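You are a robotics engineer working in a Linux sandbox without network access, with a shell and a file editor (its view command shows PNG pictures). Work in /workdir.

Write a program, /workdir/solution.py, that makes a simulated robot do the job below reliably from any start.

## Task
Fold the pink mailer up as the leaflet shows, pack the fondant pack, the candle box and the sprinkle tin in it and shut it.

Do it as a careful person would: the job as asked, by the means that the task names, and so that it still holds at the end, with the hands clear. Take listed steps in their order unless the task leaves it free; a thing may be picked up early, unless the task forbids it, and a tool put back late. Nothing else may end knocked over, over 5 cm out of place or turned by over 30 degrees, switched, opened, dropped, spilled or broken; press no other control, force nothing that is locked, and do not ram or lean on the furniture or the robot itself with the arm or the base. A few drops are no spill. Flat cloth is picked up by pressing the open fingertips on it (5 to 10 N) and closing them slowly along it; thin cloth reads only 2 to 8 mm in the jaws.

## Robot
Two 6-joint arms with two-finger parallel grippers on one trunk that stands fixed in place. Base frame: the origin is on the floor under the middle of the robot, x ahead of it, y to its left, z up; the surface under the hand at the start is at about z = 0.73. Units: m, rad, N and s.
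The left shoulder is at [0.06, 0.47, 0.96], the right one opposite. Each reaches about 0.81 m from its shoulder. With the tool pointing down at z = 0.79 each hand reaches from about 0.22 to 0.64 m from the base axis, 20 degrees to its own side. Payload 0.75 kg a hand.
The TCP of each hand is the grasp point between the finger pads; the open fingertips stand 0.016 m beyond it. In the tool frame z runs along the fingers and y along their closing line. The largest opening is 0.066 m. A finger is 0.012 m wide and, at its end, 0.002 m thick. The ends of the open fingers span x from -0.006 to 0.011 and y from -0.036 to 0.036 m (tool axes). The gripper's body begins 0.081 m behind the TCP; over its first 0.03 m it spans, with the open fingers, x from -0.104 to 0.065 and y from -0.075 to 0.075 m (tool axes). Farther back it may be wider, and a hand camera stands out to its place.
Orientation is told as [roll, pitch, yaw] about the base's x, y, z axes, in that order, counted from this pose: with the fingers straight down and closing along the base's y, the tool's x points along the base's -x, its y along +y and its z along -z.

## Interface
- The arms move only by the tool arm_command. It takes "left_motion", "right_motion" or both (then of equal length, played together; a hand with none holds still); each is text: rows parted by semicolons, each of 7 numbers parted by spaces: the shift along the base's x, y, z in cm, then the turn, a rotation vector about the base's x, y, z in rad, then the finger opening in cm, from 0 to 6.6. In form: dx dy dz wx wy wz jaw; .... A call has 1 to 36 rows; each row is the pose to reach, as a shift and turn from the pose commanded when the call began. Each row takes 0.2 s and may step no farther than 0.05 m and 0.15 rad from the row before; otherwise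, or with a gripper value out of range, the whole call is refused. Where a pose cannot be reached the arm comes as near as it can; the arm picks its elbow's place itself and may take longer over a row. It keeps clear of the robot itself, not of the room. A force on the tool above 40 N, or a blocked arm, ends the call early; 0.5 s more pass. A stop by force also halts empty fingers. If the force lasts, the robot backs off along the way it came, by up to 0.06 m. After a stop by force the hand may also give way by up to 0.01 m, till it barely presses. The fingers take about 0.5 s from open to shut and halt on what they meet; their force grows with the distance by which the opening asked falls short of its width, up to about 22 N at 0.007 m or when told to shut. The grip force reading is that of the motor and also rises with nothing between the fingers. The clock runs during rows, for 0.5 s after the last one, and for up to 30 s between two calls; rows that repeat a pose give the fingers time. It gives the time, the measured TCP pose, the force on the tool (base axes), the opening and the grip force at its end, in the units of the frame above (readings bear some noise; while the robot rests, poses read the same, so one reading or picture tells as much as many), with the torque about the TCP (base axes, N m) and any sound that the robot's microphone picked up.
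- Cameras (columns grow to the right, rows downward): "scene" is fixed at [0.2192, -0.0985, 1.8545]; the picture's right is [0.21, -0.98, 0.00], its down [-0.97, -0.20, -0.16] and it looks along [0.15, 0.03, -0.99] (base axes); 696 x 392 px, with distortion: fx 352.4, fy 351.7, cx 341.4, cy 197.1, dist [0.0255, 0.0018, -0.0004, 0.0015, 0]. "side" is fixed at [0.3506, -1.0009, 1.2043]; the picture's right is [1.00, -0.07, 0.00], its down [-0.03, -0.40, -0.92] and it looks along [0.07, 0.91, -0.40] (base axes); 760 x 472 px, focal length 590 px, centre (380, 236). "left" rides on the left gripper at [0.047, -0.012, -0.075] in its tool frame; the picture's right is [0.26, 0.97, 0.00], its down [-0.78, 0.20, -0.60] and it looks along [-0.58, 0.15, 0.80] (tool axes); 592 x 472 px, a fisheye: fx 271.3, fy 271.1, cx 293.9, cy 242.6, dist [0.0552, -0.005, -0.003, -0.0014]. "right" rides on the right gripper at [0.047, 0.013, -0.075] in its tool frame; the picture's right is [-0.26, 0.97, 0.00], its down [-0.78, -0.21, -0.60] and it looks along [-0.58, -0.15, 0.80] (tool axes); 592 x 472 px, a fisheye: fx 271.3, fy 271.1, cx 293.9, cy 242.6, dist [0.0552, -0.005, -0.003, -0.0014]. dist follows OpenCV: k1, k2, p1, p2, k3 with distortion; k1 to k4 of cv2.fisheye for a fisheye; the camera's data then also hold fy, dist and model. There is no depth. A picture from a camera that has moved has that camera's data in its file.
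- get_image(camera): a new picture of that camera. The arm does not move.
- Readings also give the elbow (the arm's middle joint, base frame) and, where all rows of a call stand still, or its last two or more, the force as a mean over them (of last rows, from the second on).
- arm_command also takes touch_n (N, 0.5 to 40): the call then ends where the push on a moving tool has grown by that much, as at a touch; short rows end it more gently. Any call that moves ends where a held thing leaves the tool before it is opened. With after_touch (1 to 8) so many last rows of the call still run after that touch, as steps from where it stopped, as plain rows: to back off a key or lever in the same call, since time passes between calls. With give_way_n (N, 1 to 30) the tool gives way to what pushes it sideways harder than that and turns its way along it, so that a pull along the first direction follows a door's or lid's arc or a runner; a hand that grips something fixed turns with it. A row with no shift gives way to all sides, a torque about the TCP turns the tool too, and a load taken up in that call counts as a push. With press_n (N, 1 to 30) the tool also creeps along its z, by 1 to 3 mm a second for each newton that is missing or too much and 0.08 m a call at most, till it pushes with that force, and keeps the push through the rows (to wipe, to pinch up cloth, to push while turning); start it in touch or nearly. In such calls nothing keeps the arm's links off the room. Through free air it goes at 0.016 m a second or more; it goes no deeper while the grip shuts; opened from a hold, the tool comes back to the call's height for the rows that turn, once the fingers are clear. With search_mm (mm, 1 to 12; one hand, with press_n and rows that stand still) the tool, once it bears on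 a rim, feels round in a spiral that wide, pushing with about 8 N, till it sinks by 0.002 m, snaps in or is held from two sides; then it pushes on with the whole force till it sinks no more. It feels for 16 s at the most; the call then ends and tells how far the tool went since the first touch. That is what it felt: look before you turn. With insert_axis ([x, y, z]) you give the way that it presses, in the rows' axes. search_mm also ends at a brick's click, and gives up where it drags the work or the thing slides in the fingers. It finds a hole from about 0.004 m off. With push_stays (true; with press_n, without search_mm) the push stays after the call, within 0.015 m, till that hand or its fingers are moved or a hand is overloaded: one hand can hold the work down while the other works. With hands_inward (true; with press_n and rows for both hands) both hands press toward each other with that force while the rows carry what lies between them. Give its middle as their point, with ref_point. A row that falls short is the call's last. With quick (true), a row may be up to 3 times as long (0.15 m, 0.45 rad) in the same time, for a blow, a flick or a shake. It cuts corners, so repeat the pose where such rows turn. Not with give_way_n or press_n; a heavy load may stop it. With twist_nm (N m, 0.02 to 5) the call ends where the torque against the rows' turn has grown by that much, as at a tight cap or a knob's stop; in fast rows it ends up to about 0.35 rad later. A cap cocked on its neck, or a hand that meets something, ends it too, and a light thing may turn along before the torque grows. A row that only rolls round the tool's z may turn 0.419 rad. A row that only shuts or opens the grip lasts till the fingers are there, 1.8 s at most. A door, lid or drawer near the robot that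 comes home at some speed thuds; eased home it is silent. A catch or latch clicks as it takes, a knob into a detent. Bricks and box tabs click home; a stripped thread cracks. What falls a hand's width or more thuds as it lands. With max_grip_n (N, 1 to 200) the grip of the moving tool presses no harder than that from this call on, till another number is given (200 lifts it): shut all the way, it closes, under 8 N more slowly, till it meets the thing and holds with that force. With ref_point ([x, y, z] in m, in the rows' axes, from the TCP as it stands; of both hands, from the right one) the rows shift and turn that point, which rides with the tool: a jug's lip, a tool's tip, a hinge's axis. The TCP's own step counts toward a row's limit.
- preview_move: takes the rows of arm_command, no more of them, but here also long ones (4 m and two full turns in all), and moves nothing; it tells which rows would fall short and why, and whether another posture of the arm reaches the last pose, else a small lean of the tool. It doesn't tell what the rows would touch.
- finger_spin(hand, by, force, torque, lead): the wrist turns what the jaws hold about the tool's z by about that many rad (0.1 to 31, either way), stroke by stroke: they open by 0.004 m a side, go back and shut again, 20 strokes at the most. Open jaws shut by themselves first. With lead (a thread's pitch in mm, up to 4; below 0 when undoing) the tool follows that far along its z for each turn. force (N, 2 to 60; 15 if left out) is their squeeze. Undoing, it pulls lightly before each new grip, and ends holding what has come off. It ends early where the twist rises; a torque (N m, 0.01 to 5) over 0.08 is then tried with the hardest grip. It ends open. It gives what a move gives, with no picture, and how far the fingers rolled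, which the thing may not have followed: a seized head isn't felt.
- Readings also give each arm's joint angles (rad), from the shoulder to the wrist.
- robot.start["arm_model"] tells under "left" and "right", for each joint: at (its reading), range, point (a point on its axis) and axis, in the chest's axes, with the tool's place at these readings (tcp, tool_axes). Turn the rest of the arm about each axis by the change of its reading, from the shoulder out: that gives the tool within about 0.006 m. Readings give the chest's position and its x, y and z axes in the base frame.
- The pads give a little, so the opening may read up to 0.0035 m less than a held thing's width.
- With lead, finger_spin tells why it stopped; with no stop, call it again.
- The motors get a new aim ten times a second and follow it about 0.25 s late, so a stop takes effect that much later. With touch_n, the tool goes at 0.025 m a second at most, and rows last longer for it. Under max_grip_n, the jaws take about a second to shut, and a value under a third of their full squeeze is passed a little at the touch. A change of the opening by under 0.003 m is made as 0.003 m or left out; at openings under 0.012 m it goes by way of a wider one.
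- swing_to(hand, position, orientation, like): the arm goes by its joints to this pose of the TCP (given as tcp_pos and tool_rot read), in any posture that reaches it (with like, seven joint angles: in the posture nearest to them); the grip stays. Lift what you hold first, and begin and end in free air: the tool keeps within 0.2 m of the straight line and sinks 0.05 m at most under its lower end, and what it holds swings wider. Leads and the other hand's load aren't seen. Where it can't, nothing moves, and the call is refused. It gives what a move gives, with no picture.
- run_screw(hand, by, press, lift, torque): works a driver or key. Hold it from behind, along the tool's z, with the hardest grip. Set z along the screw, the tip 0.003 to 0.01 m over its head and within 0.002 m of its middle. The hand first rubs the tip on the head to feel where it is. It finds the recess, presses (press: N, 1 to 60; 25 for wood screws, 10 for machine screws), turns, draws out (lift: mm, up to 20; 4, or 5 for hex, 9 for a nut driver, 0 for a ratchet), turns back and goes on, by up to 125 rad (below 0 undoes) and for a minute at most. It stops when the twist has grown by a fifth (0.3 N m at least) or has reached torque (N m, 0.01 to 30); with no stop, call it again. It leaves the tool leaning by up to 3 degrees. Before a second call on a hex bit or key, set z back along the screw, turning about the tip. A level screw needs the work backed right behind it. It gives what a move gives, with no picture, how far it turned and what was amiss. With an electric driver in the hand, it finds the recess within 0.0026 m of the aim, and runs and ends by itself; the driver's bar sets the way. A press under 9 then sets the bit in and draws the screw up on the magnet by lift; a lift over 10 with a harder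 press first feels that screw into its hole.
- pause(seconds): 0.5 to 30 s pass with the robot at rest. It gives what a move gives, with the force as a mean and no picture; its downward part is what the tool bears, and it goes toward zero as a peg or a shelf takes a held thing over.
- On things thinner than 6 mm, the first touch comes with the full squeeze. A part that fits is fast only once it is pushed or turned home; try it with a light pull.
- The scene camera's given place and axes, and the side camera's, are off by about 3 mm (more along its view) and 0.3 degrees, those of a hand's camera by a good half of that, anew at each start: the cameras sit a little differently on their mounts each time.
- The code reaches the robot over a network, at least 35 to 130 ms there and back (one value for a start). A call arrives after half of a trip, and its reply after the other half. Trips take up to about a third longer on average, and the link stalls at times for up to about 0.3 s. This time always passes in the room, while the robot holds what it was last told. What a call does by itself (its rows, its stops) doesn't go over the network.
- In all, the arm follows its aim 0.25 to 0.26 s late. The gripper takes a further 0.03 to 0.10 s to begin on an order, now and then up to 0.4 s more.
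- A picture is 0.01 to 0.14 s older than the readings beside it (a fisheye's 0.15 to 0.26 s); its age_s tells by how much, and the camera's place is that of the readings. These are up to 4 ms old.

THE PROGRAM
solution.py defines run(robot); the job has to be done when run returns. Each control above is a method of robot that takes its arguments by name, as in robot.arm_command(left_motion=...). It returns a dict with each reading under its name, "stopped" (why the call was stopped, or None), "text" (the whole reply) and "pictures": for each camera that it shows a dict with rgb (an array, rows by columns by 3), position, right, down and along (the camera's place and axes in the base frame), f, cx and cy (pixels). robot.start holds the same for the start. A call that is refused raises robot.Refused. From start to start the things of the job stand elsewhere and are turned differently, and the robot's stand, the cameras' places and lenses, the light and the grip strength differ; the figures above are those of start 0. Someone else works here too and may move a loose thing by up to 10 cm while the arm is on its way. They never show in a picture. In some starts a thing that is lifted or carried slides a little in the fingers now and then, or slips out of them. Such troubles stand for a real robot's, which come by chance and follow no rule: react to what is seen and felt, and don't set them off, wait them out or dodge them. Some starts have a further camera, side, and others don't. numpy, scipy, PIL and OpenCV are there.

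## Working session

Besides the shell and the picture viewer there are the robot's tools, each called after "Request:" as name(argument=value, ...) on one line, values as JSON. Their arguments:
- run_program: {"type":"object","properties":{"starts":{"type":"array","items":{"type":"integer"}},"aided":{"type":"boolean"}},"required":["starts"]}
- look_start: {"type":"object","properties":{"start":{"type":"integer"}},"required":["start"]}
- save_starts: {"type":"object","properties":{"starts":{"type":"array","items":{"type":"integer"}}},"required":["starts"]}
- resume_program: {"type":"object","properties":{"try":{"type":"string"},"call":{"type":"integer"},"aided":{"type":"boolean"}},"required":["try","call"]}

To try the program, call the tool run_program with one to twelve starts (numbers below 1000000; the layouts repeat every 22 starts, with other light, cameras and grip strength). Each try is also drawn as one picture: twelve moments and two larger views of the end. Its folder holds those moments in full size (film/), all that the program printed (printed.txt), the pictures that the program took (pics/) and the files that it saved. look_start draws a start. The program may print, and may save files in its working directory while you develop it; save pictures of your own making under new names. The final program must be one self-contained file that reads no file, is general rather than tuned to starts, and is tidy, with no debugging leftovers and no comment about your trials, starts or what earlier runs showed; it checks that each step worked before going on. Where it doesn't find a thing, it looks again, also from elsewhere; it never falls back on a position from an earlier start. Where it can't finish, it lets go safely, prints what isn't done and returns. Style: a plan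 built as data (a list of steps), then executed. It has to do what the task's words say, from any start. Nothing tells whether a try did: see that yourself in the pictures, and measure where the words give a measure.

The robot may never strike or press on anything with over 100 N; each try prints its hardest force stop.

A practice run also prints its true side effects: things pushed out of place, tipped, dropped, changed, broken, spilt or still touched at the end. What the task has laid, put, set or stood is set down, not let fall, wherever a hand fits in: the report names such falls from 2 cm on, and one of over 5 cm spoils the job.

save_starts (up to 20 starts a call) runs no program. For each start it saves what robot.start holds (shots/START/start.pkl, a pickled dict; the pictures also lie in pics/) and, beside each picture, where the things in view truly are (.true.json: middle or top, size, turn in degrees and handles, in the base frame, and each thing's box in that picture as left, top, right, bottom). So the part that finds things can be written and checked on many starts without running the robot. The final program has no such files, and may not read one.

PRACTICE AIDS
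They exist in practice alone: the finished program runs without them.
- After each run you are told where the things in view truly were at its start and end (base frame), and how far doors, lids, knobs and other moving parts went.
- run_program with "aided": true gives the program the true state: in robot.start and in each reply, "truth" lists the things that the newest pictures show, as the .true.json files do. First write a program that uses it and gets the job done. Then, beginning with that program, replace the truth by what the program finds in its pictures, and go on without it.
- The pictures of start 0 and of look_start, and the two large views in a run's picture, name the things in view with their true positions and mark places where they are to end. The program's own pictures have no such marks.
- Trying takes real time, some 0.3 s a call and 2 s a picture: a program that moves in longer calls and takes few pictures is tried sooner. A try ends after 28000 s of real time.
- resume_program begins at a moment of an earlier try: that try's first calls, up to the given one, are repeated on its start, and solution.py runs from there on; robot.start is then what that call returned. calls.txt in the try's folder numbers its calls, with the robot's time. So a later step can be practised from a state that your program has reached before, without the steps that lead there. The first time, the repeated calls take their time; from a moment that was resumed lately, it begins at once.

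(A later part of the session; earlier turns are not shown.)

```bash
cd /workdir && cat src/p1.py src/p2.py
```

```text
"""Folds the pink mailer up, packs the three goods in it and shuts it.

Places on the mailer are given in its own frame: u towards the lid, v to its left, w up from the table.
"""
import math
from collections import namedtuple
from contextlib import suppress
from functools import cached_property, partial

import cv2
import numpy as np
from scipy.ndimage import map_coordinates
from scipy.spatial.transform import Rotation

DEG = math.pi / 180
TABLE = 0.730
HALF = 0.0014                                   # half the card's thickness
OPEN = 0.066
TIP = np.array([0.004, 0, 0.016])               # midway between the fingertips, in the tool frame
DOWN = np.diag([-1.0, 1, -1])
U, V, W = np.eye(3)
ZERO = np.zeros(3)
HANDS = ('left', 'right')

Good = namedtuple('Good', 'length width hues saturation lean')      # lean: of the hand that carries it
GOODS = {'candle box': Good(0.085, 0.045, (195, 235), 0.25, 25), 'fondant pack': Good(0.075, 0.046, (68, 125), 0.22, 26),
         'sprinkle tin': Good(0.05, 0.05, (39, 58), 0.46, 32)}
GOODS_HEIGHT = 0.017
BOARD = np.array([0.065, 0.14, 0.008])          # half the width and length, and the height, of the board under the goods


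class Failed(Exception):
    """A step could not be brought about."""


class Missed(Failed):
    """A step's motions went as planned and left the hand free, but the card is not as it should be."""


# ---------------------------------------------------------------- geometry

def vec(*values):
    return np.array(values, float)


def unit(v):
    return np.asarray(v, float) / np.linalg.norm(v)


def cos_sin(degrees):
    return math.cos(degrees * DEG), math.sin(degrees * DEG)


def turn(axis, angle):
    """The rotation about a unit axis."""
    k = np.array([[0, -axis[2], axis[1]], [axis[2], 0, -axis[0]], [-axis[1], axis[0], 0]])
    return np.eye(3) + math.sin(angle) * k + (1 - math.cos(angle)) * k @ k


def from_rotvec(v):
    return Rotation.from_rotvec(v).as_matrix()


def to_rotvec(rot):
    return Rotation.from_matrix(rot).as_rotvec()


def nearest_rotation(columns):
    a, _, b = np.linalg.svd(np.array(columns, float).T)
    return a @ b


def lean(towards, degrees):
    """The direction that leans from the vertical towards a level one."""
    c, s = cos_sin(degrees)
    return c * W + s * unit(towards)


def tool_axes(wrist, eye):
    """The tool's orientation with the wrist, and the camera, to these sides of the fingertips."""
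    z = -unit(wrist)
    x = unit(eye - z * (eye @ z))
    return np.c_[x, np.cross(z, x), z]


# ---------------------------------------------------------------- the blank

def blank_panels():
    """Name: (parent, a point of the crease, its axis, outline), as the blank lies flat."""
    def box(u0, u1, v0, v1):
        return [(u0, v0), (u1, v0), (u1, v1), (u0, v1)]

    def corner(v, first):
        return [(0.292 + 0.022 * c, v + 0.022 * s) for c, s in (cos_sin(first + 30 * k) for k in range(4))]

    ear = np.array([(.0625, .09), (.0625, .141), (.066, .145), (.114, .145), (.128, .12), (.1305, .09)])
    wing = np.array([(.135, .082), (.139, .102), (.148, .117), (.162, .131), (.183, .146), (.218, .146), (.24, .082)])
    inner = np.array([(-.0565, .173), (.0565, .173), (.054, .2445), (-.054, .2445)])
    tuck = [(.2467, -.078)] + corner(-.056, -90) + corner(.056, 0) + [(.2467, .078)]
    panels = {'base': (None, ZERO, V, box(-.059, .059, -.093, .093)),
              'front': ('base', -.059 * U, V, box(-.132, -.059, -.09, .09)),
              'back': ('base', .059 * U, -V, box(.059, .132, -.09, .09)),
              'lid': ('back', .132 * U, -V, box(.132, .2467, -.082, .082)),
              'tuck': ('lid', .2467 * U, -V, tuck)}
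    for side, s in (('left', 1), ('right', -1)):
        panels.update({
            side + ' front ear': ('front', s * .09 * V, s * U, ear * (-1, s)),
            side + ' back ear': ('back', s * .09 * V, s * U, ear * (1, s)),
            side + ' wing': ('lid', s * .082 * V, s * U, wing * (1, s)),
            side + ' outer': ('base', s * .093 * V, s * U, box(-.0598, .0598, s * .093, s * .1663)),
            side + ' top': (side + ' outer', s * .1663 * V, s * U, box(-.0565, .0565, s * .1663, s * .173)),
            side + ' inner': (side + ' top', s * .173 * V, s * U, inner * (1, s))})
    return panels


class Blank:
    """The blank as jointed slabs. Its state is x, y, z, yaw, pitch, roll and the angle of each crease."""

    def __init__(self):
        self.panels = blank_panels()
        self.names = list(self.panels)
        self.index = {name: 5 + k for k, name in enumerate(self.names) if k}
        self.size = 5 + len(self.names)
        self.moved_by = np.zeros((len(self.names), self.size))
        self.planes = np.tile([0, 0, 1, HALF], (len(self.names), 12, 1))
        self.planes[:, 1, 2] = -1
        self.plane_is_cut = np.zeros((len(self.names), 12), bool)
        samples = []
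        for k, (name, (parent, _, _, outline)) in enumerate(self.panels.items()):
            self.moved_by[k, :6] = 1
            if parent:
                self.moved_by[k] = self.moved_by[self.names.index(parent)]
                self.moved_by[k, 5 + k] = 1
            creases = [(p, axis) for n, (owner, p, axis, _) in self.panels.items() if owner and name in (n, owner)]
            corners = np.c_[np.array(outline), np.zeros(len(outline))]
            for e, (a, b) in enumerate(zip(corners, np.roll(corners, -1, 0))):
                out = np.cross(unit(b - a), W)
                out *= np.sign(out @ (a - corners.mean(0)))
                cut = all(np.linalg.norm(np.cross((a + b) / 2 - p, axis)) > 1e-4 for p, axis in creases)
                self.planes[k, 2 + e] = *out, out @ a
                self.plane_is_cut[k, 2 + e] = cut
                count = max(1, int(np.linalg.norm(b - a) / 0.004))
                for point in a + (b - a) * (np.arange(count)[:, None] + 0.5) / count:
                    if not (point[0] < -.13 and abs(point[1]) < .012):      # the thumb notch
                        samples.append((k, point, out))
        self.owner, self.points, self.outward = (np.array(column) for column in zip(*samples))

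    def place(self, x):
        """Each panel's rotation and shift, and the twist (axis, shift at the origin) of each state variable."""
        rot, origin = np.eye(3), x[:3]
        twists = [np.r_[ZERO, axis] for axis in np.eye(3)]
        for axis, angle in zip((W, V, U), x[3:6]):
            twists.append(np.r_[rot @ axis, np.cross(origin, rot @ axis)])
            rot = rot @ turn(axis, angle)
        rots, shifts = [rot], [origin]
        for name in self.names[1:]:
            parent, point, axis, _ = self.panels[name]
            rot, shift = rots[self.names.index(parent)], shifts[self.names.index(parent)]
            fold = turn(axis, x[self.index[name]])
            twists.append(np.r_[rot @ axis, np.cross(rot @ point + shift, rot @ axis)])
            rots.append(rot @ fold)
            shifts.append(shift + rot @ (point - fold @ point))
        return np.array(rots), np.array(shifts), np.array(twists)

    def cast(self, rots, shifts, origin, rays):
        """How far each ray goes till it meets the card, and whether it meets a pink face there."""
        depth, pink = np.full(len(rays), np.inf), np.zeros(len(rays), bool)
        for planes, is_cut, rot, shift in zip(self.planes, self.plane_is_cut, rots, shifts):
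            slope = rays @ (rot @ planes[:, :3].T) + 1e-12
            reach = (planes[:, 3] - planes[:, :3] @ ((origin - shift) @ rot)) / slope
            entries = np.where(slope < 0, reach, -np.inf)
            entry = entries.max(1)
            hit = (entry > 0) & (entry < np.where(slope > 0, reach, np.inf).min(1)) & (entry < depth)
            depth[hit], pink[hit] = entry[hit], ~is_cut[entries[hit].argmax(1)]
        return depth, pink


BLANK = Blank()


# ---------------------------------------------------------------- the arms

class Chain:
    """The kinematics of one arm."""
    JOINTS = [0, 1, 3, 4, 5, 6]

    def __init__(self, model, chest):
        self.home, self.points, self.axes, self.limits = (
            np.array(model[key], float)[self.JOINTS] for key in ('at', 'point', 'axis', 'range'))
        self.points += chest
        self.axes /= np.linalg.norm(self.axes, axis=1)[:, None]
        self.tcp, self.rot = np.array(model['tcp']) + chest, nearest_rotation(model['tool_axes'])

    def joints(self, q):
        """The TCP, the tool's axes, and each joint's point and axis."""
        rot, shift, points, axes = np.eye(3), ZERO, [], []
        for point, axis, angle in zip(self.points, self.axes, q - self.home):
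            points.append(rot @ point + shift)
            axes.append(rot @ axis)
            step = turn(axis, angle)
            rot, shift = rot @ step, shift + rot @ (point - step @ point)
        return rot @ self.tcp + shift, rot @ self.rot, np.array(points), np.array(axes)

    def forward(self, q):
        return self.joints(q)[:2]

    def jacobian(self, q):
        tcp, rot, points, axes = self.joints(q)
        return tcp, rot, np.vstack([np.cross(axes, tcp - points).T, axes.T])

    def inverse(self, tcp, rot, q, damping=1e-5, steps=40):
        q = np.array(q, float)
        for _ in range(steps):
            now, rot_now, jac = self.jacobian(q)
            error = np.r_[tcp - now, to_rotvec(rot @ rot_now.T)]
            if np.abs(error).max() < 1e-5:
                break
            step = jac.T @ np.linalg.solve(jac @ jac.T + damping * np.eye(6), error)
            q += step * min(1, 0.4 / np.abs(step).max())
        return q

    def posture(self, tcp, rot):
        """Joint angles for a pose, elbow up and forearm not upside down; None if it is out of reach."""
        wrist = tcp - 0.2 * rot[:, 2] - self.points[1]
        ahead = self.points[4] - self.points[1]
        waist = self.home[0] + math.atan2(wrist[1], wrist[0]) - math.atan2(ahead[1], ahead[0])
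        for roll in (0, 2, -2):
            q = self.inverse(tcp, rot, [waist, 0.4, 1.3, 0, 1.3, waist + roll], 1e-4, 80)
            if (math.cos(q[3]) * np.sign(q[4]) < -0.6) != (q[4] < 0):
                q[3:] = q[3] + math.pi, -q[4], q[5] + math.pi
            q = self.inverse(tcp, rot, (q + math.pi) % (2 * math.pi) - math.pi)
            within = np.all(q > self.limits[:, 0]) and np.all(q < self.limits[:, 1])
            if within and np.linalg.norm(self.forward(q)[0] - tcp) < 1e-3:
                return q
        return None


# ---------------------------------------------------------------- seeing

class View:
    """One picture, with what is needed to match the blank to it."""

    def __init__(self, camera, picture, arm=None):
        self.camera, self.picture, self.rgb = camera, picture, picture['rgb']
        self.rot = nearest_rotation([picture[key] for key in ('right', 'down', 'along')])
        self.position = np.array(picture['position'], float)
        self.chain = arm and arm.chain
        if arm:                                 # a hand's camera is kept in the tool frame
            self.q = arm.q.copy()
            self.rot, self.position = arm.rot.T @ self.rot, arm.rot.T @ (self.position - arm.tcp)
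        colour = cv2.GaussianBlur(self.rgb.astype(np.float32), (0, 0), 0.7) + 4
        self.light = colour.mean(2)
        self.hue, self.saturation, _ = cv2.split(cv2.cvtColor(colour - 4, cv2.COLOR_RGB2HSV))
        self.pinkness = (colour[..., 0] + colour[..., 2] - 2 * colour[..., 1]) / (3 * self.light)
        pink = (self.pinkness > 0.09) & (self.light > 60)
        level = np.percentile(self.light[pink], 75) if pink.sum() > 200 else 150
        dark = cv2.morphologyEx((self.light < 0.42 * level).astype(np.uint8), cv2.MORPH_OPEN, np.ones((7, 7), np.uint8))
        self.hidden = cv2.dilate(dark, np.ones((5, 5), np.uint8))

    @cached_property
    def borders(self):
        """Rays across each place where pink ends in the picture, from 3.5 pixels inside to 3.5 outside."""
        slope = np.dstack([cv2.Sobel(self.pinkness, -1, *order) for order in ((1, 0), (0, 1))])
        ridge = cv2.Canny(*(1000 * slope).astype(np.int16).transpose(2, 0, 1).copy(), 100, 100, L2gradient=True)
        rows, columns = (a[::4] for a in np.nonzero(ridge))
        out = -slope[rows, columns] / np.linalg.norm(slope[rows, columns], axis=1, keepdims=True)
        line = np.c_[columns, rows] + np.linspace(-3.5, 3.5, 6)[:, None, None] * out
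        pink, hidden = self.sample(self.pinkness, line, 0), self.sample(self.hidden, line, 1)
        return self.rays(line[:, (pink[1] > 0.07) & (pink[1] - pink[4] > 0.05) & ~hidden.any(0)])

    def pixels(self, local):
        """Where points given in the camera's frame show."""
        p = self.picture
        x, y, z = np.moveaxis(local, -1, 0)
        if p.get('model') == 'fisheye':
            r = np.hypot(x, y) + 1e-12
            angle = np.arctan2(r, z)
            scale = angle * np.polyval([*p['dist'][::-1], 1], np.minimum(angle, 1.3) ** 2) / r
            a, b = scale * x, scale * y
        else:
            a, b = x / z, y / z
            if 'dist' in p:
                k1, k2, p1, p2, k3 = p['dist']
                r2 = a * a + b * b
                scale = np.polyval([k3, k2, k1, 1], r2)
                a, b = (a * scale + 2 * p1 * a * b + p2 * (r2 + 2 * a * a),
                        b * scale + p1 * (r2 + 2 * b * b) + 2 * p2 * a * b)
        return np.stack([p['f'] * a + p['cx'], p.get('fy', p['f']) * b + p['cy']], -1)

    def rays(self, pixels):
        """The unit rays through pixels, in the camera's frame."""
        p = self.picture
        guess = (pixels - (p['cx'], p['cy'])) / p['f']
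        for _ in range(6):
            r = np.linalg.norm(guess, axis=-1, keepdims=True) + 1e-12
            angle = r if p.get('model') == 'fisheye' else np.arctan(r)
            rays = np.concatenate([guess / r * np.sin(angle), np.cos(angle)], -1)
            guess = guess + 0.9 * (pixels - self.pixels(rays)) / p['f']
        return rays

    def sample(self, image, pixels, outside):
        return map_coordinates(image, [pixels[..., 1], pixels[..., 0]], order=1, cval=outside, output=np.float32)


Fit = namedtuple('Fit', 'hits misses')           # of the outline's points that should show


class Tracker:
    """A Kalman filter over the blank's state, the arms' joint offsets and the cameras' mounting errors."""

    def __init__(self):
        n = BLANK.size
        self.offsets = {'left': slice(n, n + 6), 'right': slice(n + 6, n + 12)}
        self.mounts = {name: slice(n + 12 + 6 * k, n + 18 + 6 * k) for k, name in enumerate((*HANDS, 'scene'))}
        self.x = np.zeros(n + 30)
        self.x[2] = TABLE + HALF
        self.cov = np.diag(np.r_[.02, .02, 2e-4, .1, 2e-3, 2e-3, [3e-3] * (n - 6), ([.015] * 3 + [.04] * 3) * 2,
                                 ([.0015] * 3 + [.003] * 3) * 2, [.003, .003, .006], [.005] * 3] ** 2)

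    def angle(self, panel):
        return self.x[BLANK.index[panel]] / DEG

    def doubt(self, panel):
        return math.sqrt(self.cov[BLANK.index[panel], BLANK.index[panel]]) / DEG

    def reset(self, i, value, spread):
        self.x[i], self.cov[i], self.cov[:, i] = value, 0, 0
        self.cov[i, i] = spread ** 2

    def expect(self, panel, degrees, spread):
        self.reset(BLANK.index[panel], degrees * DEG, spread * DEG)

    def loosen(self, shift=0.0, yaw=0.0, panels=(), degrees=0.0):
        """Allows for the blank's having slid, turned or bent by about that much."""
        self.cov[[0, 1, 3], [0, 1, 3]] += vec(shift, shift, yaw * DEG) ** 2
        for panel, i in BLANK.index.items():
            self.cov[i, i] += ((degrees if panel in panels else 1) * DEG) ** 2

    def arm_moved(self, hand):
        self.cov[self.offsets[hand], self.offsets[hand]] += np.eye(6) * 0.003 ** 2

    def calibrate(self, view):
        """Finds how a hand's camera is mounted, from the outline of the open fingers."""
        def shown(places, error):
            return view.pixels((places - view.position - error[:3]) @ from_rotvec(error[3:]) @ view.rot)

        edges = [((-.0009, .0325, .0152), (.01, 0, 0)), ((-.0009, .0325, .0152), (-.0031, 0, -.018)),
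                 ((.0091, .0336, .0152), (.0039, .0059, -.017))]
        corner, way = (np.repeat(np.r_[a, np.multiply(a, (1, -1, 1))], 4, 0) for a in zip(*edges))
        points = corner + way * np.tile([.2, .4, .6, .8], 6)[:, None]
        middle = np.sign(points) * (0, .034, 0) + (.005, 0, .008)
        mount = self.mounts[view.camera]
        error, prior = np.zeros(6), np.linalg.inv(self.cov[mount, mount])
        for span in (14, 14, 8, 4, 3):
            pixels = shown(points, error)
            normal = (shown(points + 0.01 * way, error) - pixels)[:, ::-1] * (1, -1)
            normal *= (np.sign(np.sum(normal * (pixels - shown(middle, error)), 1)) / np.linalg.norm(normal, axis=1))[:, None]
            jac = np.stack([np.sum(normal * (shown(points, error + d) - pixels), 1) for d in 1e-5 * np.eye(6)], 1) / 1e-5
            steps = np.arange(-span, span, 0.25)
            light = view.sample(view.light, pixels[:, None] + steps[:, None] * normal[:, None], 0)
            rise = light[:, 6:] - light[:, :-6]
            off = steps[3:-3][rise.argmax(1)]
            weight = (rise.max(1) > 15) / (1 + (3 * off / span) ** 2)
            info = prior + jac.T * weight @ jac
            error += np.linalg.solve(info, jac.T @ (weight * off) - prior @ error)
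        self.x[mount], self.cov[mount, mount] = error, np.linalg.inv(info)

    def touch(self, arm, point, height):
        """Takes in that a point of the tool is at this height."""
        tcp, rot, jac = arm.chain.jacobian(arm.q + arm.offsets)
        row = np.zeros(len(self.x))
        row[self.offsets[arm.name]] = jac[2] + np.cross(rot @ point, W) @ jac[3:]
        gain = self.cov @ row / (row @ self.cov @ row + 0.0004 ** 2)
        self.x += gain * (height - (tcp + rot @ point)[2])
        self.cov -= np.outer(gain, row @ self.cov)

    def camera(self, view, x=None):
        """The camera's true axes and place, and the twist that each state variable gives it."""
        x = self.x if x is None else x
        twists, origin, frame = np.zeros((len(x), 6)), ZERO, np.eye(3)
        if view.chain:
            origin, frame, points, axes = view.chain.joints(view.q + x[self.offsets[view.camera]])
            twists[self.offsets[view.camera]] = np.c_[axes, np.cross(points, axes)]
        error = x[self.mounts[view.camera]]
        position = origin + frame @ (view.position + error[:3])
        twists[self.mounts[view.camera]] = np.block([[0 * frame, frame.T], [frame.T, np.cross(position, frame.T)]])
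        return frame @ from_rotvec(error[3:]) @ view.rot, position, twists

    def outline(self, view, x):
        """The pixels where pink should end, the outward direction there, and how the state moves them along it."""
        rots, shifts, twists = BLANK.place(x)
        cam, origin, cam_twists = self.camera(view, x)
        rot = rots[BLANK.owner]
        points = np.einsum('nij,nj->ni', rot, BLANK.points) + shifts[BLANK.owner]
        outward, face = np.einsum('nij,nj->ni', rot, BLANK.outward), rot[:, :, 2]
        points += face * HALF * np.sign(np.sum(face * (origin - points), 1))[:, None]
        local = (points - origin) @ cam
        pixels = view.pixels(local)
        slope = np.stack([view.pixels(local + 1e-5 * axis) - pixels for axis in cam], -1) / 1e-5
        along = np.einsum('nij,nj->ni', slope, np.cross(face, outward))
        normal = along[:, ::-1] * (1, -1) / np.linalg.norm(along, axis=1, keepdims=True)
        normal *= np.sign(np.einsum('ni,nij,nj->n', normal, slope, outward))[:, None]
        size = view.rgb.shape[1::-1]
        ids = np.flatnonzero((local[:, 2] > 0.02) & np.all((pixels > 4) & (pixels < np.array(size) - 5), 1))
        probes = np.concatenate([pixels[ids] + k * normal[ids] for k in (-2.5, -0.4, 1, 2.5)])
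        depth, pink = (a.reshape(4, -1) for a in BLANK.cast(rots, shifts, origin, view.rays(probes) @ cam.T))
        in_sight = depth[1] > np.linalg.norm(local[ids], axis=1) - 0.008
        ids = ids[in_sight & pink[0] & pink[1] & ~pink[2] & ~pink[3]]
        gradient = np.einsum('ni,nij->nj', normal[ids], slope[ids])
        lever = np.c_[np.cross(points[ids], gradient), gradient]
        jac = -lever @ cam_twists.T
        jac[:, :BLANK.size] = lever @ twists.T * BLANK.moved_by[BLANK.owner[ids]]
        return pixels[ids], normal[ids], jac

    def match(self, view, x, share):
        """Seeks the edge of the pink near each outline pixel: how far off it is, and how far it was sought."""
        pixels, normal, jac = self.outline(view, x)
        span = np.clip(2.5 * share * np.sqrt(np.sum(jac @ self.cov * jac, 1)), 3, 40)
        steps = np.arange(-2 * int(span.max(initial=3)) - 4, 2 * int(span.max(initial=3)) + 5) / 2
        line = pixels[:, None] + steps[:, None] * normal[:, None]
        pink, hidden = view.sample(view.pinkness, line, 0), view.sample(view.hidden, line, 1) > 0
        drop, steep = pink[:, :-8] - pink[:, 8:], pink[:, 3:-5] - pink[:, 5:-3]
        steps = steps[4:-4]
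        good = (drop > 0.05) & (pink[:, :-8] > 0.07) & ~hidden[:, :-8] & ~hidden[:, 8:] & (abs(steps) <= span[:, None])
        score = good * (drop + 2 * steep) * (1 - 0.3 * (steps / span[:, None]) ** 2)
        shown = ~hidden[:, hidden.shape[1] // 2]
        return np.where(score.max(1) > 0, steps[score.argmax(1)], np.nan), span, jac, shown

    def update(self, *views):
        """Fits the state to pictures."""
        prior, x = np.linalg.inv(self.cov), self.x.copy()
        for share in (1, 0.7, 0.5, 0.3, 0.2, 0.1, 0.05, 0):
            off, span, jac, shown = (np.concatenate(a) for a in zip(*(self.match(v, x, share) for v in views)))
            found = ~np.isnan(off)
            step = np.zeros(len(x))
            for _ in range(4):
                scale = span[found] / 3
                weight = 1 / (1 + ((off[found] - jac[found] @ step) / scale) ** 2) ** 2 / (4 * scale)
                info = prior + jac[found].T * weight @ jac[found]
                step = np.linalg.solve(info, jac[found].T @ (weight * off[found]) + prior @ (self.x - x))
            x += step
        self.x, self.cov = x, np.linalg.inv(info)
        return Fit(np.sum(shown & (abs(off) < 1.6)), np.sum(shown & ~(abs(off) < 1.6)))

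    def explained(self, view):
        """How many of the places where pink ends in a picture the state accounts for."""
        cam, origin, _ = self.camera(view)
        pink = BLANK.cast(*BLANK.place(self.x)[:2], origin, view.borders.reshape(-1, 3) @ cam.T)[1].reshape(6, -1)
        return np.sum(np.any(pink[:-1] & ~pink[1:], 0))

    def choose(self, views, guesses):
        """Fits the state from several guesses, each a change to the tracker. Keeps the first unless another is plainly better."""
        before, tried = (self.x, self.cov), []
        for guess in guesses:
            self.x, self.cov = (a.copy() for a in before)
            guess()
            fit = self.update(*views)
            tried.append((sum(map(self.explained, views)) - fit.misses + 18 * (not tried), fit, self.x, self.cov))
        _, fit, self.x, self.cov = max(tried, key=lambda t: t[0])
        return fit

    def search(self, view, swing=45):
        """Finds the blank anywhere on the table, folded as it is known to be and turned by up to swing degrees."""
        cam, origin, _ = self.camera(view)
        cell = 0.005
        grid = np.stack(np.meshgrid(np.arange(-.15, .95, cell), np.arange(-.85, .55, cell), [TABLE], indexing='ij'), -1)[:, :, 0]
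        pixels = view.pixels((grid - origin) @ cam)
        vote = np.where(view.sample(view.pinkness, pixels, 0) > 0.06, 1, -1) * (view.sample(view.hidden, pixels, 1) == 0)
        best = (-np.inf, None)
        for yaw in self.x[3] + np.arange(-swing, swing + 1, 3) * DEG:
            x = self.x.copy()
            x[3] = yaw
            rots, shifts, _ = BLANK.place(x)
            shape = np.zeros((141, 141), np.uint8)
            for (_, _, _, outline), rot, shift in zip(BLANK.panels.values(), rots, shifts):
                rays = np.array(outline) @ rot[:, :2].T + shift - origin
                flat = (origin + rays * (TABLE - origin[2]) / rays[:, 2:] - x[:3])[:, 1::-1]
                cv2.fillConvexPoly(shape, np.round(flat / cell + 70).astype(np.int32), 1)
            rim = cv2.dilate(shape, np.ones((9, 9), np.uint8))
            scores = cv2.matchTemplate(vote.astype(np.float32), 2 * shape.astype(np.float32) - rim, cv2.TM_CCORR) / rim.sum()
            row, column = np.unravel_index(scores.argmax(), scores.shape)
            best = max(best, (scores.max(), (*grid[row + 70, column + 70, :2], yaw)))
        for i, value, spread in zip((0, 1, 3), best[1], (0.01, 0.01, 4 * DEG)):
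            self.reset(i, value, spread)

    def patch(self, view, good, top):
        """The points on the table, taken at this height, that show in a good's colour."""
        cam, origin, _ = self.camera(view)
        coloured = (view.hue > good.hues[0]) & (view.hue < good.hues[1]) & (view.saturation > good.saturation) & (view.light > 35)
        rays = view.rays(np.argwhere(coloured)[:, ::-1].astype(float)) @ cam.T
        rays = rays[rays[:, 2] < -0.4]
        points = (origin + rays * (top - origin[2]) / rays[:, 2:])[:, :2]
        return points[(points[:, 0] > 0.12) & (points[:, 0] < 0.72)]

    def sight(self, view, good, top):
        """Seeks a good whose top is at this height. Gives its place (x, y, yaw), if it shows whole."""
        origin, points = self.camera(view)[1], self.patch(view, good, top)
        if len(points) < 25:
            return None
        some = points[::1 + len(points) // 400]
        middle = some[np.sum(np.linalg.norm(some[:, None] - some, axis=2) < 0.04, 1).argmax()]
        for radius in (0.08, 0.065, np.hypot(good.length, good.width) / 2 + 0.008):
            near = points[np.linalg.norm(points - middle, axis=1) < radius]
            middle = np.percentile(near, (3, 97), axis=0).mean(0)
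        angles = np.arange(72) * 5 * DEG
        normals = np.c_[np.cos(angles), np.sin(angles)]
        extent = np.percentile(near @ normals.T, 99.7, axis=0)
        shrink, basis, fits = GOODS_HEIGHT / (origin[2] - top + GOODS_HEIGHT), np.c_[normals, np.ones(72)], []
        for yaw in np.arange(180) * DEG:
            shape = good.length / 2 * abs(np.cos(angles - yaw)) + good.width / 2 * abs(np.sin(angles - yaw))
            if good.length == good.width:
                shape = np.full(72, good.width / 2)
            sides = shrink * np.maximum(0, normals @ (origin[:2] - middle) - shape)
            (x, y, bias), misfit = np.linalg.lstsq(basis, extent - shape - sides, rcond=None)[:2]
            fits.append((math.sqrt(misfit[0] / 72), abs(bias), x, y, yaw))
        misfit, bias, *place = min(fits)
        self.last = misfit, bias  # DEV
        return np.array(place) if misfit < 0.0023 and bias < 0.005 else None
```

```bash
cd /workdir && cat src/p3.py src/p5.py
```

```text
# ---------------------------------------------------------------- moving

Pose = namedtuple('Pose', 'tip rot jaw push')


def pose(point, wrist, eye, jaw=0.0, push=ZERO, finger=None):
    """A hand's pose. With finger, the fingertip on that side is at the point, otherwise the middle of both."""
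    rot = tool_axes(wrist, eye)
    if finger is not None:
        point = point - rot[:, 1] * np.sign(rot[:, 1] @ finger) * jaw / 2
    return Pose(point, rot, jaw, push)


def between(a, b, count):
    """So many poses from just after a up to b."""
    rotation = to_rotvec(b.rot @ a.rot.T)
    return [Pose(a.tip + f * (b.tip - a.tip), from_rotvec(f * rotation) @ a.rot, a.jaw + f * (b.jaw - a.jaw),
                 a.push + f * (b.push - a.push)) for f in np.arange(1, count + 1) / count]


def moved(p, by):
    return p._replace(tip=p.tip + by)


def apart(a, b):
    return np.linalg.norm(b.tip - a.tip), np.linalg.norm(to_rotvec(b.rot @ a.rot.T))


def other(hand):
    return HANDS[1 - HANDS.index(hand)]


def block(middle, half, yaw=0.0):
    """The planes (normal, offset) round an upright box."""
    normals = np.tile(np.vstack([np.eye(3), -np.eye(3)]) @ turn(W, yaw).T, (2, 1))
    return np.c_[normals, normals @ middle + np.tile(half, 4)]


class Arm:
    """One arm. It is led in true places; its orders make up for the joints' offsets, sag, friction and softness."""
    STIFFNESS = vec(75, 185, 210, 80, 120, 20)

    def __init__(self, name, start, tracker):
        self.name, self.tracker = name, tracker
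        self.chain = Chain(start['arm_model'][name], np.array(start['chest position']))
        self.read(start)
        self.jaw, self.slack = self.gap, np.zeros((2, 6))
        self.load = np.zeros((0, 4))            # what it holds, as balls in the tool frame
        self.rest_on_readings()

    def read(self, reply):
        self.tcp = np.array(reply[self.name + '_tcp_pos'])
        self.rot = Rotation.from_euler('xyz', reply[self.name + '_tool_rot']).as_matrix() @ DOWN
        self.q = self.chain.inverse(self.tcp, self.rot, np.array(reply[self.name + '_joint angles'])[Chain.JOINTS], 1e-3, 2)
        self.gap, self.squeeze = reply[self.name + '_finger_gap'], reply[self.name + '_finger_force']
        self.force = np.array(reply[self.name + '_ft_force'])  # DEV

    def rest_on_readings(self):
        self.order = Pose(self.tcp, self.rot, self.jaw, ZERO)
        self.aim, self.push = self.q.copy(), ZERO
        self.heading = np.zeros(6)

    @property
    def offsets(self):
        return self.tracker.x[self.tracker.offsets[self.name]]

    def pose_at(self, q):
        tcp, rot = self.chain.forward(q + self.offsets)
        return Pose(tcp + rot @ TIP, rot, self.jaw, self.push)

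    def next_order(self, goal):
        q = self.chain.inverse(goal.tip - goal.rot @ TIP, goal.rot, self.aim + self.offsets) - self.offsets
        self.heading = np.clip(self.heading + (q - self.aim) / 0.0015, -1, 1)
        self.aim, self.jaw, self.push = q, goal.jaw, goal.push
        points = self.chain.joints(q)[2]
        reach = np.linalg.norm((points[4] - points[1])[:2])
        friction = (vec(.0055, .003 + .022 * reach, .0065, .002, .002, .002) + self.slack[1]) * self.heading
        sag = vec(0, -.04 * reach, -.008, 0, 0, 0) + self.slack[0]
        load = self.chain.jacobian(q)[2].T @ np.r_[goal.push, np.cross(goal.rot @ TIP, goal.push)] / self.STIFFNESS
        return Pose(*self.chain.forward(q + friction + sag + load), goal.jaw, ZERO)

    def learn(self, gain):
        """Puts what the free arm is off its aim down to sag and friction, half each."""
        miss = gain / 2 * np.clip(self.aim - self.q, -0.012, 0.012) * (abs(self.heading) > 0.9)
        self.slack = np.clip(self.slack + (miss, miss * self.heading), -0.012, 0.012)


class Room:
    """What one arm has to keep clear of. The arms are taken as balls, all else as convex blocks."""
    FINGER = np.array([(.004, .003, .011, .007), (.005, .006, -.002, .01), (.006, .009, -.018, .014), (.005, .012, -.038, .02),
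                       (.003, .012, -.062, .027)])
    BODY = np.array([(0, y, -.096, .03) for y in (-.055, -.02, .02, .055)] + [
        (.044, 0, -.082, .034), (-.05, 0, -.105, .033), (-.082, 0, -.105, .033), (0, 0, -.14, .045), (0, 0, -.19, .045)])
    FIXED = [block((0.5, 0, 0.6), (1, 1.5, TABLE - 0.6)), block((0, 0, 0.8), (0.18, 0.6, 0.035)),
             block((0.06, 0.47, 0.9), (0.08, 0.08, 0.08)), block((0.06, -0.47, 0.9), (0.08, 0.08, 0.08)),
             block((0.9, 0, 0.7), (0.22, 1, 0.3))]

    def __init__(self, rig, hand, jaw):
        self.arm, self.jaw, mate = rig.arms[hand], jaw, rig.arms[other(hand)]
        self.mate = self.balls(mate, mate.q + mate.offsets, mate.gap)
        rots, shifts, _ = BLANK.place(rig.tracker.x)
        normals = BLANK.planes[..., :3] @ rots.transpose(0, 2, 1)
        panels = np.dstack([normals, BLANK.planes[..., 3] + np.einsum('pij,pj->pi', normals, shifts)])
        self.blocks = np.array([*panels, *self.FIXED, *rig.obstacles])

    def balls(self, arm, q, jaw):
        tcp, rot, joints, _ = arm.chain.joints(q)
        finger = self.FINGER + (0, jaw / 2, 0, 0)
        hand = np.vstack([finger, finger * (1, -1, 1, 1), self.BODY, arm.load])
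        forearm = np.c_[np.linspace(joints[2], joints[4], 8), [0.04] * 8]
        return np.vstack([np.c_[hand[:, :3] @ rot.T + tcp, hand[:, 3]], forearm])

    def clearances(self, q):
        """From each block, and from the other arm."""
        balls = self.balls(self.arm, q, self.jaw)
        blocks = (self.blocks[..., :3] @ balls[:, :3].T - self.blocks[..., 3:]).max(1)
        mate = np.linalg.norm(self.mate[:, None, :3] - balls[:, :3], axis=2) - self.mate[:, 3:]
        return np.r_[(blocks - balls[:, 3]).min(1), (mate - balls[:, 3]).min() - 0.03]

    def ease(self, p):
        """How far (about in m) a pose is from the arm's limits and from the plate between the arms."""
        chain = self.arm.chain
        q = chain.posture(p.tip - p.rot @ TIP, p.rot)
        if q is None:
            return -1
        joints, balls, plate = chain.joints(q)[2], self.balls(self.arm, q, p.jaw), self.FIXED[1]
        return min(0.6 - np.linalg.norm(joints[4] - joints[1]), 0.2 * np.min(abs(chain.limits.T - q)), 0.1 * abs(q[4]),
                   np.min((plate[:, :3] @ balls[:, :3].T - plate[:, 3:]).max(0) - balls[:, 3]))

    def route(self, start, goal):
        """A short chain of postures with free ways between them."""
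        def free(a, b):
            return all(np.all(self.clearances(q) > need) for q in np.linspace(a, b, 2 + int(abs(b - a).max() / 0.03))[1:-1])

        need = np.minimum(self.clearances(start), self.clearances(goal)).clip(max=0.025) - 0.003
        if free(start, goal):
            return [start, goal]
        chance = np.random.default_rng(0)
        spread = vec(.5, .5, .5, .3, .4, .3) * chance.random((600, 1))
        stops = start + (goal - start) * chance.random((600, 1)) + spread * chance.standard_normal((600, 6))
        low, high = self.arm.chain.limits.T
        stops = [q for q in stops if np.all((q > low + 0.1) & (q < high - 0.1)) and q[4] > 0.3]
        stops = [q for q in stops if self.clearances(q).min() > 0.03]
        stops.sort(key=lambda q: np.linalg.norm(q - start) + np.linalg.norm(q - goal))
        firsts, lasts = [], []
        for q in stops:
            from_start, to_goal = free(start, q), free(q, goal)
            if from_start and to_goal:
                return [start, q, goal]
            for a, b in [(q, b) for b in lasts[:8] if from_start] + [(a, q) for a in firsts[:8] if to_goal]:
                if free(a, b):
                    return [start, a, b, goal]
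            firsts, lasts = firsts + [q] * from_start, lasts + [q] * to_goal
        raise Failed('no free way for the arm')


class Rig:
    """The robot, with the tracker that keeps its hands and the blank in one frame."""

    def __init__(self, robot):
        self.robot, self.tracker, self.obstacles, self.clicks = robot, Tracker(), [], 0
        self.arms = {hand: Arm(hand, robot.start, self.tracker) for hand in HANDS}

    def call(self, control, **arguments):
        try:
            reply = getattr(self.robot, control)(**arguments)
        except self.robot.Refused as refusal:
            raise Failed('%s was refused: %s' % (control, refusal)) from None
        if 'left_tcp_pos' in reply:
            for arm in self.arms.values():
                arm.read(reply)
            self.clicks += sum(line.count('click') for line in reply['text'].splitlines() if line.startswith('heard'))
        return reply

    def view(self, camera):
        return View(camera, self.call('get_image', camera=camera)['pictures'][camera], self.arms.get(camera))

    def where(self, hand):
        return self.arms[hand].pose_at(self.arms[hand].q)

    def goal(self, hand):
        return self.arms[hand].pose_at(self.arms[hand].aim)

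    def move(self, hand, goals, pace=0.04, stay=0, free=False, **options):
        """Goes through the poses, by pace metres a row. A move through free air also trims the arm's bias."""
        arm, last, orders = self.arms[hand], self.goal(hand), []
        order = arm.order
        for goal in goals:
            shift, angle = apart(last, goal)
            rows = max(shift / pace, angle / 0.13, np.linalg.norm(goal.push - last.push) / 3, 0.5)
            for step in between(last, goal, math.ceil(rows)):
                previous, order = order, arm.next_order(step)
                shift, angle = apart(previous, order)
                orders += between(previous, order, math.ceil(max(shift / 0.049, angle / 0.148, 0.5)))
            last = goal
        orders += [order] * stay
        while orders:
            rows = []
            while orders and len(rows) < 36 and apart(arm.order, orders[0])[1] < 2.6:
                order = orders.pop(0)
                rows.append(np.r_[100 * (order.tip - arm.order.tip), to_rotvec(order.rot @ arm.order.rot.T),
                                  np.clip(100 * order.jaw, 0, 6.6)])
            motion = ';'.join(' '.join('%.4f' % value for value in row) for row in rows)
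            reply = self.call('arm_command', **{hand + '_motion': motion}, **options)
            arm.order = order
            if reply['stopped'] or 'out of reach' in reply['text']:
                arm.rest_on_readings()
                raise Failed('the %s arm stopped short (%s)' % (hand, reply['stopped'] or 'out of reach'))
        if free:
            arm.learn(0.5)
        self.tracker.arm_moved(hand)

    def trim(self, hand, tolerance=0.0015):
        """Takes out what the tip, standing free, is still off its goal."""
        arm, goal = self.arms[hand], self.goal(hand)
        for _ in range(4):
            if apart(self.where(hand), goal)[0] > tolerance:
                arm.learn(0.5)
                arm.aim = arm.q.copy()
                self.move(hand, [goal], stay=1)

    def travel(self, hand, goal):
        """Goes through free air to a pose, round whatever is in the way."""
        arm = self.arms[hand]
        q = arm.chain.posture(goal.tip - goal.rot @ TIP, goal.rot)
        if q is None:
            raise Failed('the %s arm cannot reach %s' % (hand, goal.tip.round(2)))
        stops = Room(self, hand, max(arm.jaw, goal.jaw)).route(arm.aim + arm.offsets, q)
        path = []
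        for a, b in zip(stops, stops[1:]):
            leg = [arm.pose_at(q - arm.offsets)._replace(jaw=goal.jaw, push=ZERO) for q in np.linspace(a, b, 2 + int(abs(b - a).max() / 0.11))]
            if a[4] * b[4] < 0:                 # the wrist passes through straight, which only a swing does smoothly
                self.move(hand, path)
                arm.aim, path, leg = b - arm.offsets, [], leg[-1:] * 2
                self.swing(hand, arm.next_order(leg[0]._replace(jaw=arm.jaw)), arm.aim)
            path += leg[1:]
        self.move(hand, path, stay=2, free=True)

    def swing(self, hand, order, like):
        self.call('swing_to', hand=hand, position=list(order.tip), like=list(np.insert(like, 2, 0)),
                  orientation=list(Rotation.from_matrix(order.rot @ DOWN).as_euler('xyz')))
        self.arms[hand].order = order

    def easiest(self, choices):
        """Of choices of a hand and its poses, the first that is easy for the arm, or else the least hard."""
        def ease(choice):
            hand, *poses = choice
            return min(0.02, *(Room(self, hand, p.jaw).ease(p) for p in poses))

        return max(choices, key=ease)

    def anchor(self, hand, lift=0.01):
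        """Makes the arm's commanded pose a known one."""
        arm = self.arms[hand]
        order = Pose(arm.tcp + lift * W, arm.rot, arm.jaw, ZERO)
        self.swing(hand, order, arm.q)
        arm.rest_on_readings()
        arm.order = order


# ---------------------------------------------------------------- the plan

Hold = namedtuple('Hold', 'hand take release arguments', defaults=(Job.let_go, ()))
Step = namedtuple('Step', 'name stand hold work arguments', defaults=((),))

FOR_BACK_WALL = Hold('left', Job.hold_flap, arguments=(-0.042, 0.125, 41, 5, 5))
FOR_FRONT_WALL = Hold('left', Job.hold_flap, arguments=(-0.005, 0.14, 41, 15, -6))
ON_OUTER_WALL = Hold('left', Job.hold_flap, arguments=(-0.005, 0.14, 41))
ON_INNER_WALL = Hold('left', Job.hold_flap, arguments=(-0.01, 0.2, 35))
BY_BACK_WALL = Hold('left', Job.hold_back_wall, Job.let_go_of_back_wall)
ON_FINISHED_WALL = Hold('left', Job.hold_finished_wall)
ON_LEFT_RIDGE, ON_RIGHT_RIDGE = (Hold(hand, Job.hold_ridge) for hand in HANDS)

# For each stage, the places of the mailer (x, y, yaw in degrees) where both arms can work, the best first, given its
# present yaw. The blank turns easily only while it is flat, so it keeps its yaw till its front wall stands.
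FLAT_YAWS = (-12, 4)
SWIVELLED = vec(0.34, -0.29, -2 * DEG)
ROWS = np.arange(-0.27, -0.331, -0.005)
STANDS = {
    'back wall': lambda yaw: [(0.35 - 0.0017 * yaw - dx, y, yaw) for y in ROWS for dx in (0, 0.015, 0.03)],
    'front wall': lambda yaw: [(0.4 + 0.001 * yaw - dx, y, yaw) for y in ROWS for dx in (0, 0.008)],
    'right ears': lambda _: [(0.4 - 0.002 * more, y, 10 + more) for y in ROWS for more in (0, 6, 12)],
    'right wall': lambda _: [(0.4, y, 35) for y in ROWS[:6]],
    'left side': lambda _: [(0.36, y, 193) for y in (-0.21, -0.22)],
    'packing': lambda _: [(x, y, 280) for x, y in ((0.335, -0.11), (0.33, -0.122), (0.325, -0.135), (0.315, -0.145))],
    'lid': lambda _: [(0.335, y, 353) for y in (-0.175, -0.185)]}

PLAN = [
    Step('find the mailer and the goods', None, None, Job.survey),
    Step('lift the back wall', 'back wall', FOR_BACK_WALL, Job.lift_back_wall),
    Step('fold the back wall up', 'back wall', ON_INNER_WALL, Job.crease_back_wall),
    Step('lift the front wall', 'front wall', FOR_FRONT_WALL, Job.lift_front_wall),
    Step('fold the front wall up', 'front wall', ON_INNER_WALL, Job.crease_front_wall),
    Step('fold the right back ear in', 'right ears', ON_OUTER_WALL, Job.crease_ear, ('right', 'back')),
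    Step('fold the right front ear in', 'right ears', ON_OUTER_WALL, Job.crease_ear, ('right', 'front')),
    Step('lift the edge of the right wall', 'right wall', ON_OUTER_WALL, Job.lift_inner_wall, ('right',)),
    Step('raise the right wall', 'right wall', ON_OUTER_WALL, Job.raise_outer_wall, ('right',)),
    Step('bend the top of the right wall', 'right wall', BY_BACK_WALL, Job.crease_wall_top, ('right',)),
    Step('roll the right wall over', 'right wall', BY_BACK_WALL, Job.roll_wall_over, ('right',)),
    Step('fold the left back ear in', 'left side', ON_FINISHED_WALL, Job.crease_ear, ('left', 'back')),
    Step('fold the left front ear in', 'left side', ON_FINISHED_WALL, Job.crease_ear, ('left', 'front')),
    Step('lift the edge of the left wall', 'left side', ON_FINISHED_WALL, Job.lift_inner_wall, ('left',)),
    Step('raise the left wall', 'left side', ON_FINISHED_WALL, Job.raise_outer_wall, ('left',)),
    Step('bend the top of the left wall', 'left side', ON_FINISHED_WALL, Job.crease_wall_top, ('left',)),
    Step('roll the left wall over', 'left side', ON_FINISHED_WALL, Job.roll_wall_over, ('left',)),
    Step('pack the fondant pack', 'packing', None, Job.pack, ('fondant pack',)),
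    Step('pack the candle box', 'packing', None, Job.pack, ('candle box',)),
    Step('pack the sprinkle tin', 'packing', None, Job.pack, ('sprinkle tin',)),
    Step('fold the tuck flap', 'lid', ON_RIGHT_RIDGE, Job.crease_tuck, ('left',)),
    Step('fold the left wing', 'lid', ON_RIGHT_RIDGE, Job.crease_wing, ('left',)),
    Step('fold the right wing', 'lid', ON_LEFT_RIDGE, Job.crease_wing, ('right',)),
    Step('shut the lid', 'lid', ON_LEFT_RIDGE, Job.shut_lid)]


class Foreman:
    """Carries the plan out: brings the mailer to each step's stand, has it held, and repeats what did not work."""
    TRIES = 7
    REACH = 0.708                               # of the left hand's fingertips on the table, from its shoulder
    NEAREST = 0.295                             # their least x, for the hand to clear the plate between the arms

    def __init__(self, job):
        self.job, self.stand = job, None

    def gap_to_board(self, place):
        job = self.job
        x = job.tracker.x.copy()
        x[[0, 1, 3]] = place
        rots, shifts, _ = BLANK.place(x)
        points = np.einsum('nij,nj->ni', rots[BLANK.owner], BLANK.points) + shifts[BLANK.owner]
        board = block(vec(*job.board[:2], TABLE), (*BOARD[:2], 0.03), job.board[2])
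        return (points @ board[:, :3].T - board[:, 3]).max(1).min()

    def best_place(self, step):
        """The first of the stand's places that is well clear of the board, or else the clearest."""
        def merit(place):
            beyond = 0
            if step.hold and step.hold.take is Job.hold_flap:
                tip = self.job.placed(pose(vec(*step.hold.arguments[:2], 0), W, U), place).tip
                beyond = max(0, np.linalg.norm((tip - self.job.rig.arms['left'].chain.points[1])[:2]) - self.REACH, self.NEAREST - tip[0])
            return min(self.gap_to_board(place), 0.025) - 10 * beyond

        return max((vec(x, y, yaw * DEG) for x, y, yaw in STANDS[step.stand](self.job.place[2] / DEG)), key=merit)

    def release(self):
        job = self.job
        if job.holding:
            job.holding.release(job, job.holding.hand)
            job.holding = None

    def bring_to_stand(self, step):
        job = self.job
        for _ in range(6):
            yaw, flat = job.place[2] / DEG, job.tracker.angle('back') < 5
            if flat and not FLAT_YAWS[0] < yaw < FLAT_YAWS[1]:
                self.release()
                job.swivel(SWIVELLED)
                continue
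            if not self.stand or self.stand[0] != step.stand:
                self.stand = step.stand, self.best_place(step)
            place, by_wall = self.stand[1], job.tracker.angle('front') > 55 and step.stand != 'front wall'
            slack = (0.012, 0.012, 5 * DEG if by_wall else np.inf)
            if np.all(abs(job.place - place) < np.multiply(slack, 2 if job.holding else 1)):
                return
            self.release()
            job.park('left')
            job.carry(place) if by_wall else job.drag(*place[:2])
        raise Failed('the mailer cannot be brought to where the arms can work on it')

    def do(self, step):
        job = self.job
        if step.stand:
            self.bring_to_stand(step)
        if step.hold != job.holding:
            self.release()
            if step.hold:
                job.park(other(step.hold.hand))
                step.hold.take(job, step.hold.hand, *step.hold.arguments)
                job.holding = step.hold
        step.work(job, *step.arguments)

    def carry_out(self, plan):
        """Gives the steps that are left undone."""
        for k, step in enumerate(plan):
            afresh = False
            for tried in range(1, self.TRIES + 1):
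                try:
                    if afresh:
                        self.job.recover()
                    self.do(step)
                    break
                except Failed as trouble:
                    print('%s: %s' % (step.name, trouble))
                    afresh = not isinstance(trouble, Missed) or tried % 3 == 0
            else:
                return plan[k:]
        self.release()
        return []


def run(robot):
    job = Job(robot)
    undone = Foreman(job).carry_out(PLAN)
    job.withdraw()
    print('Not done: ' + ', '.join(step.name for step in undone) if undone else 'The mailer is packed and shut.')
```

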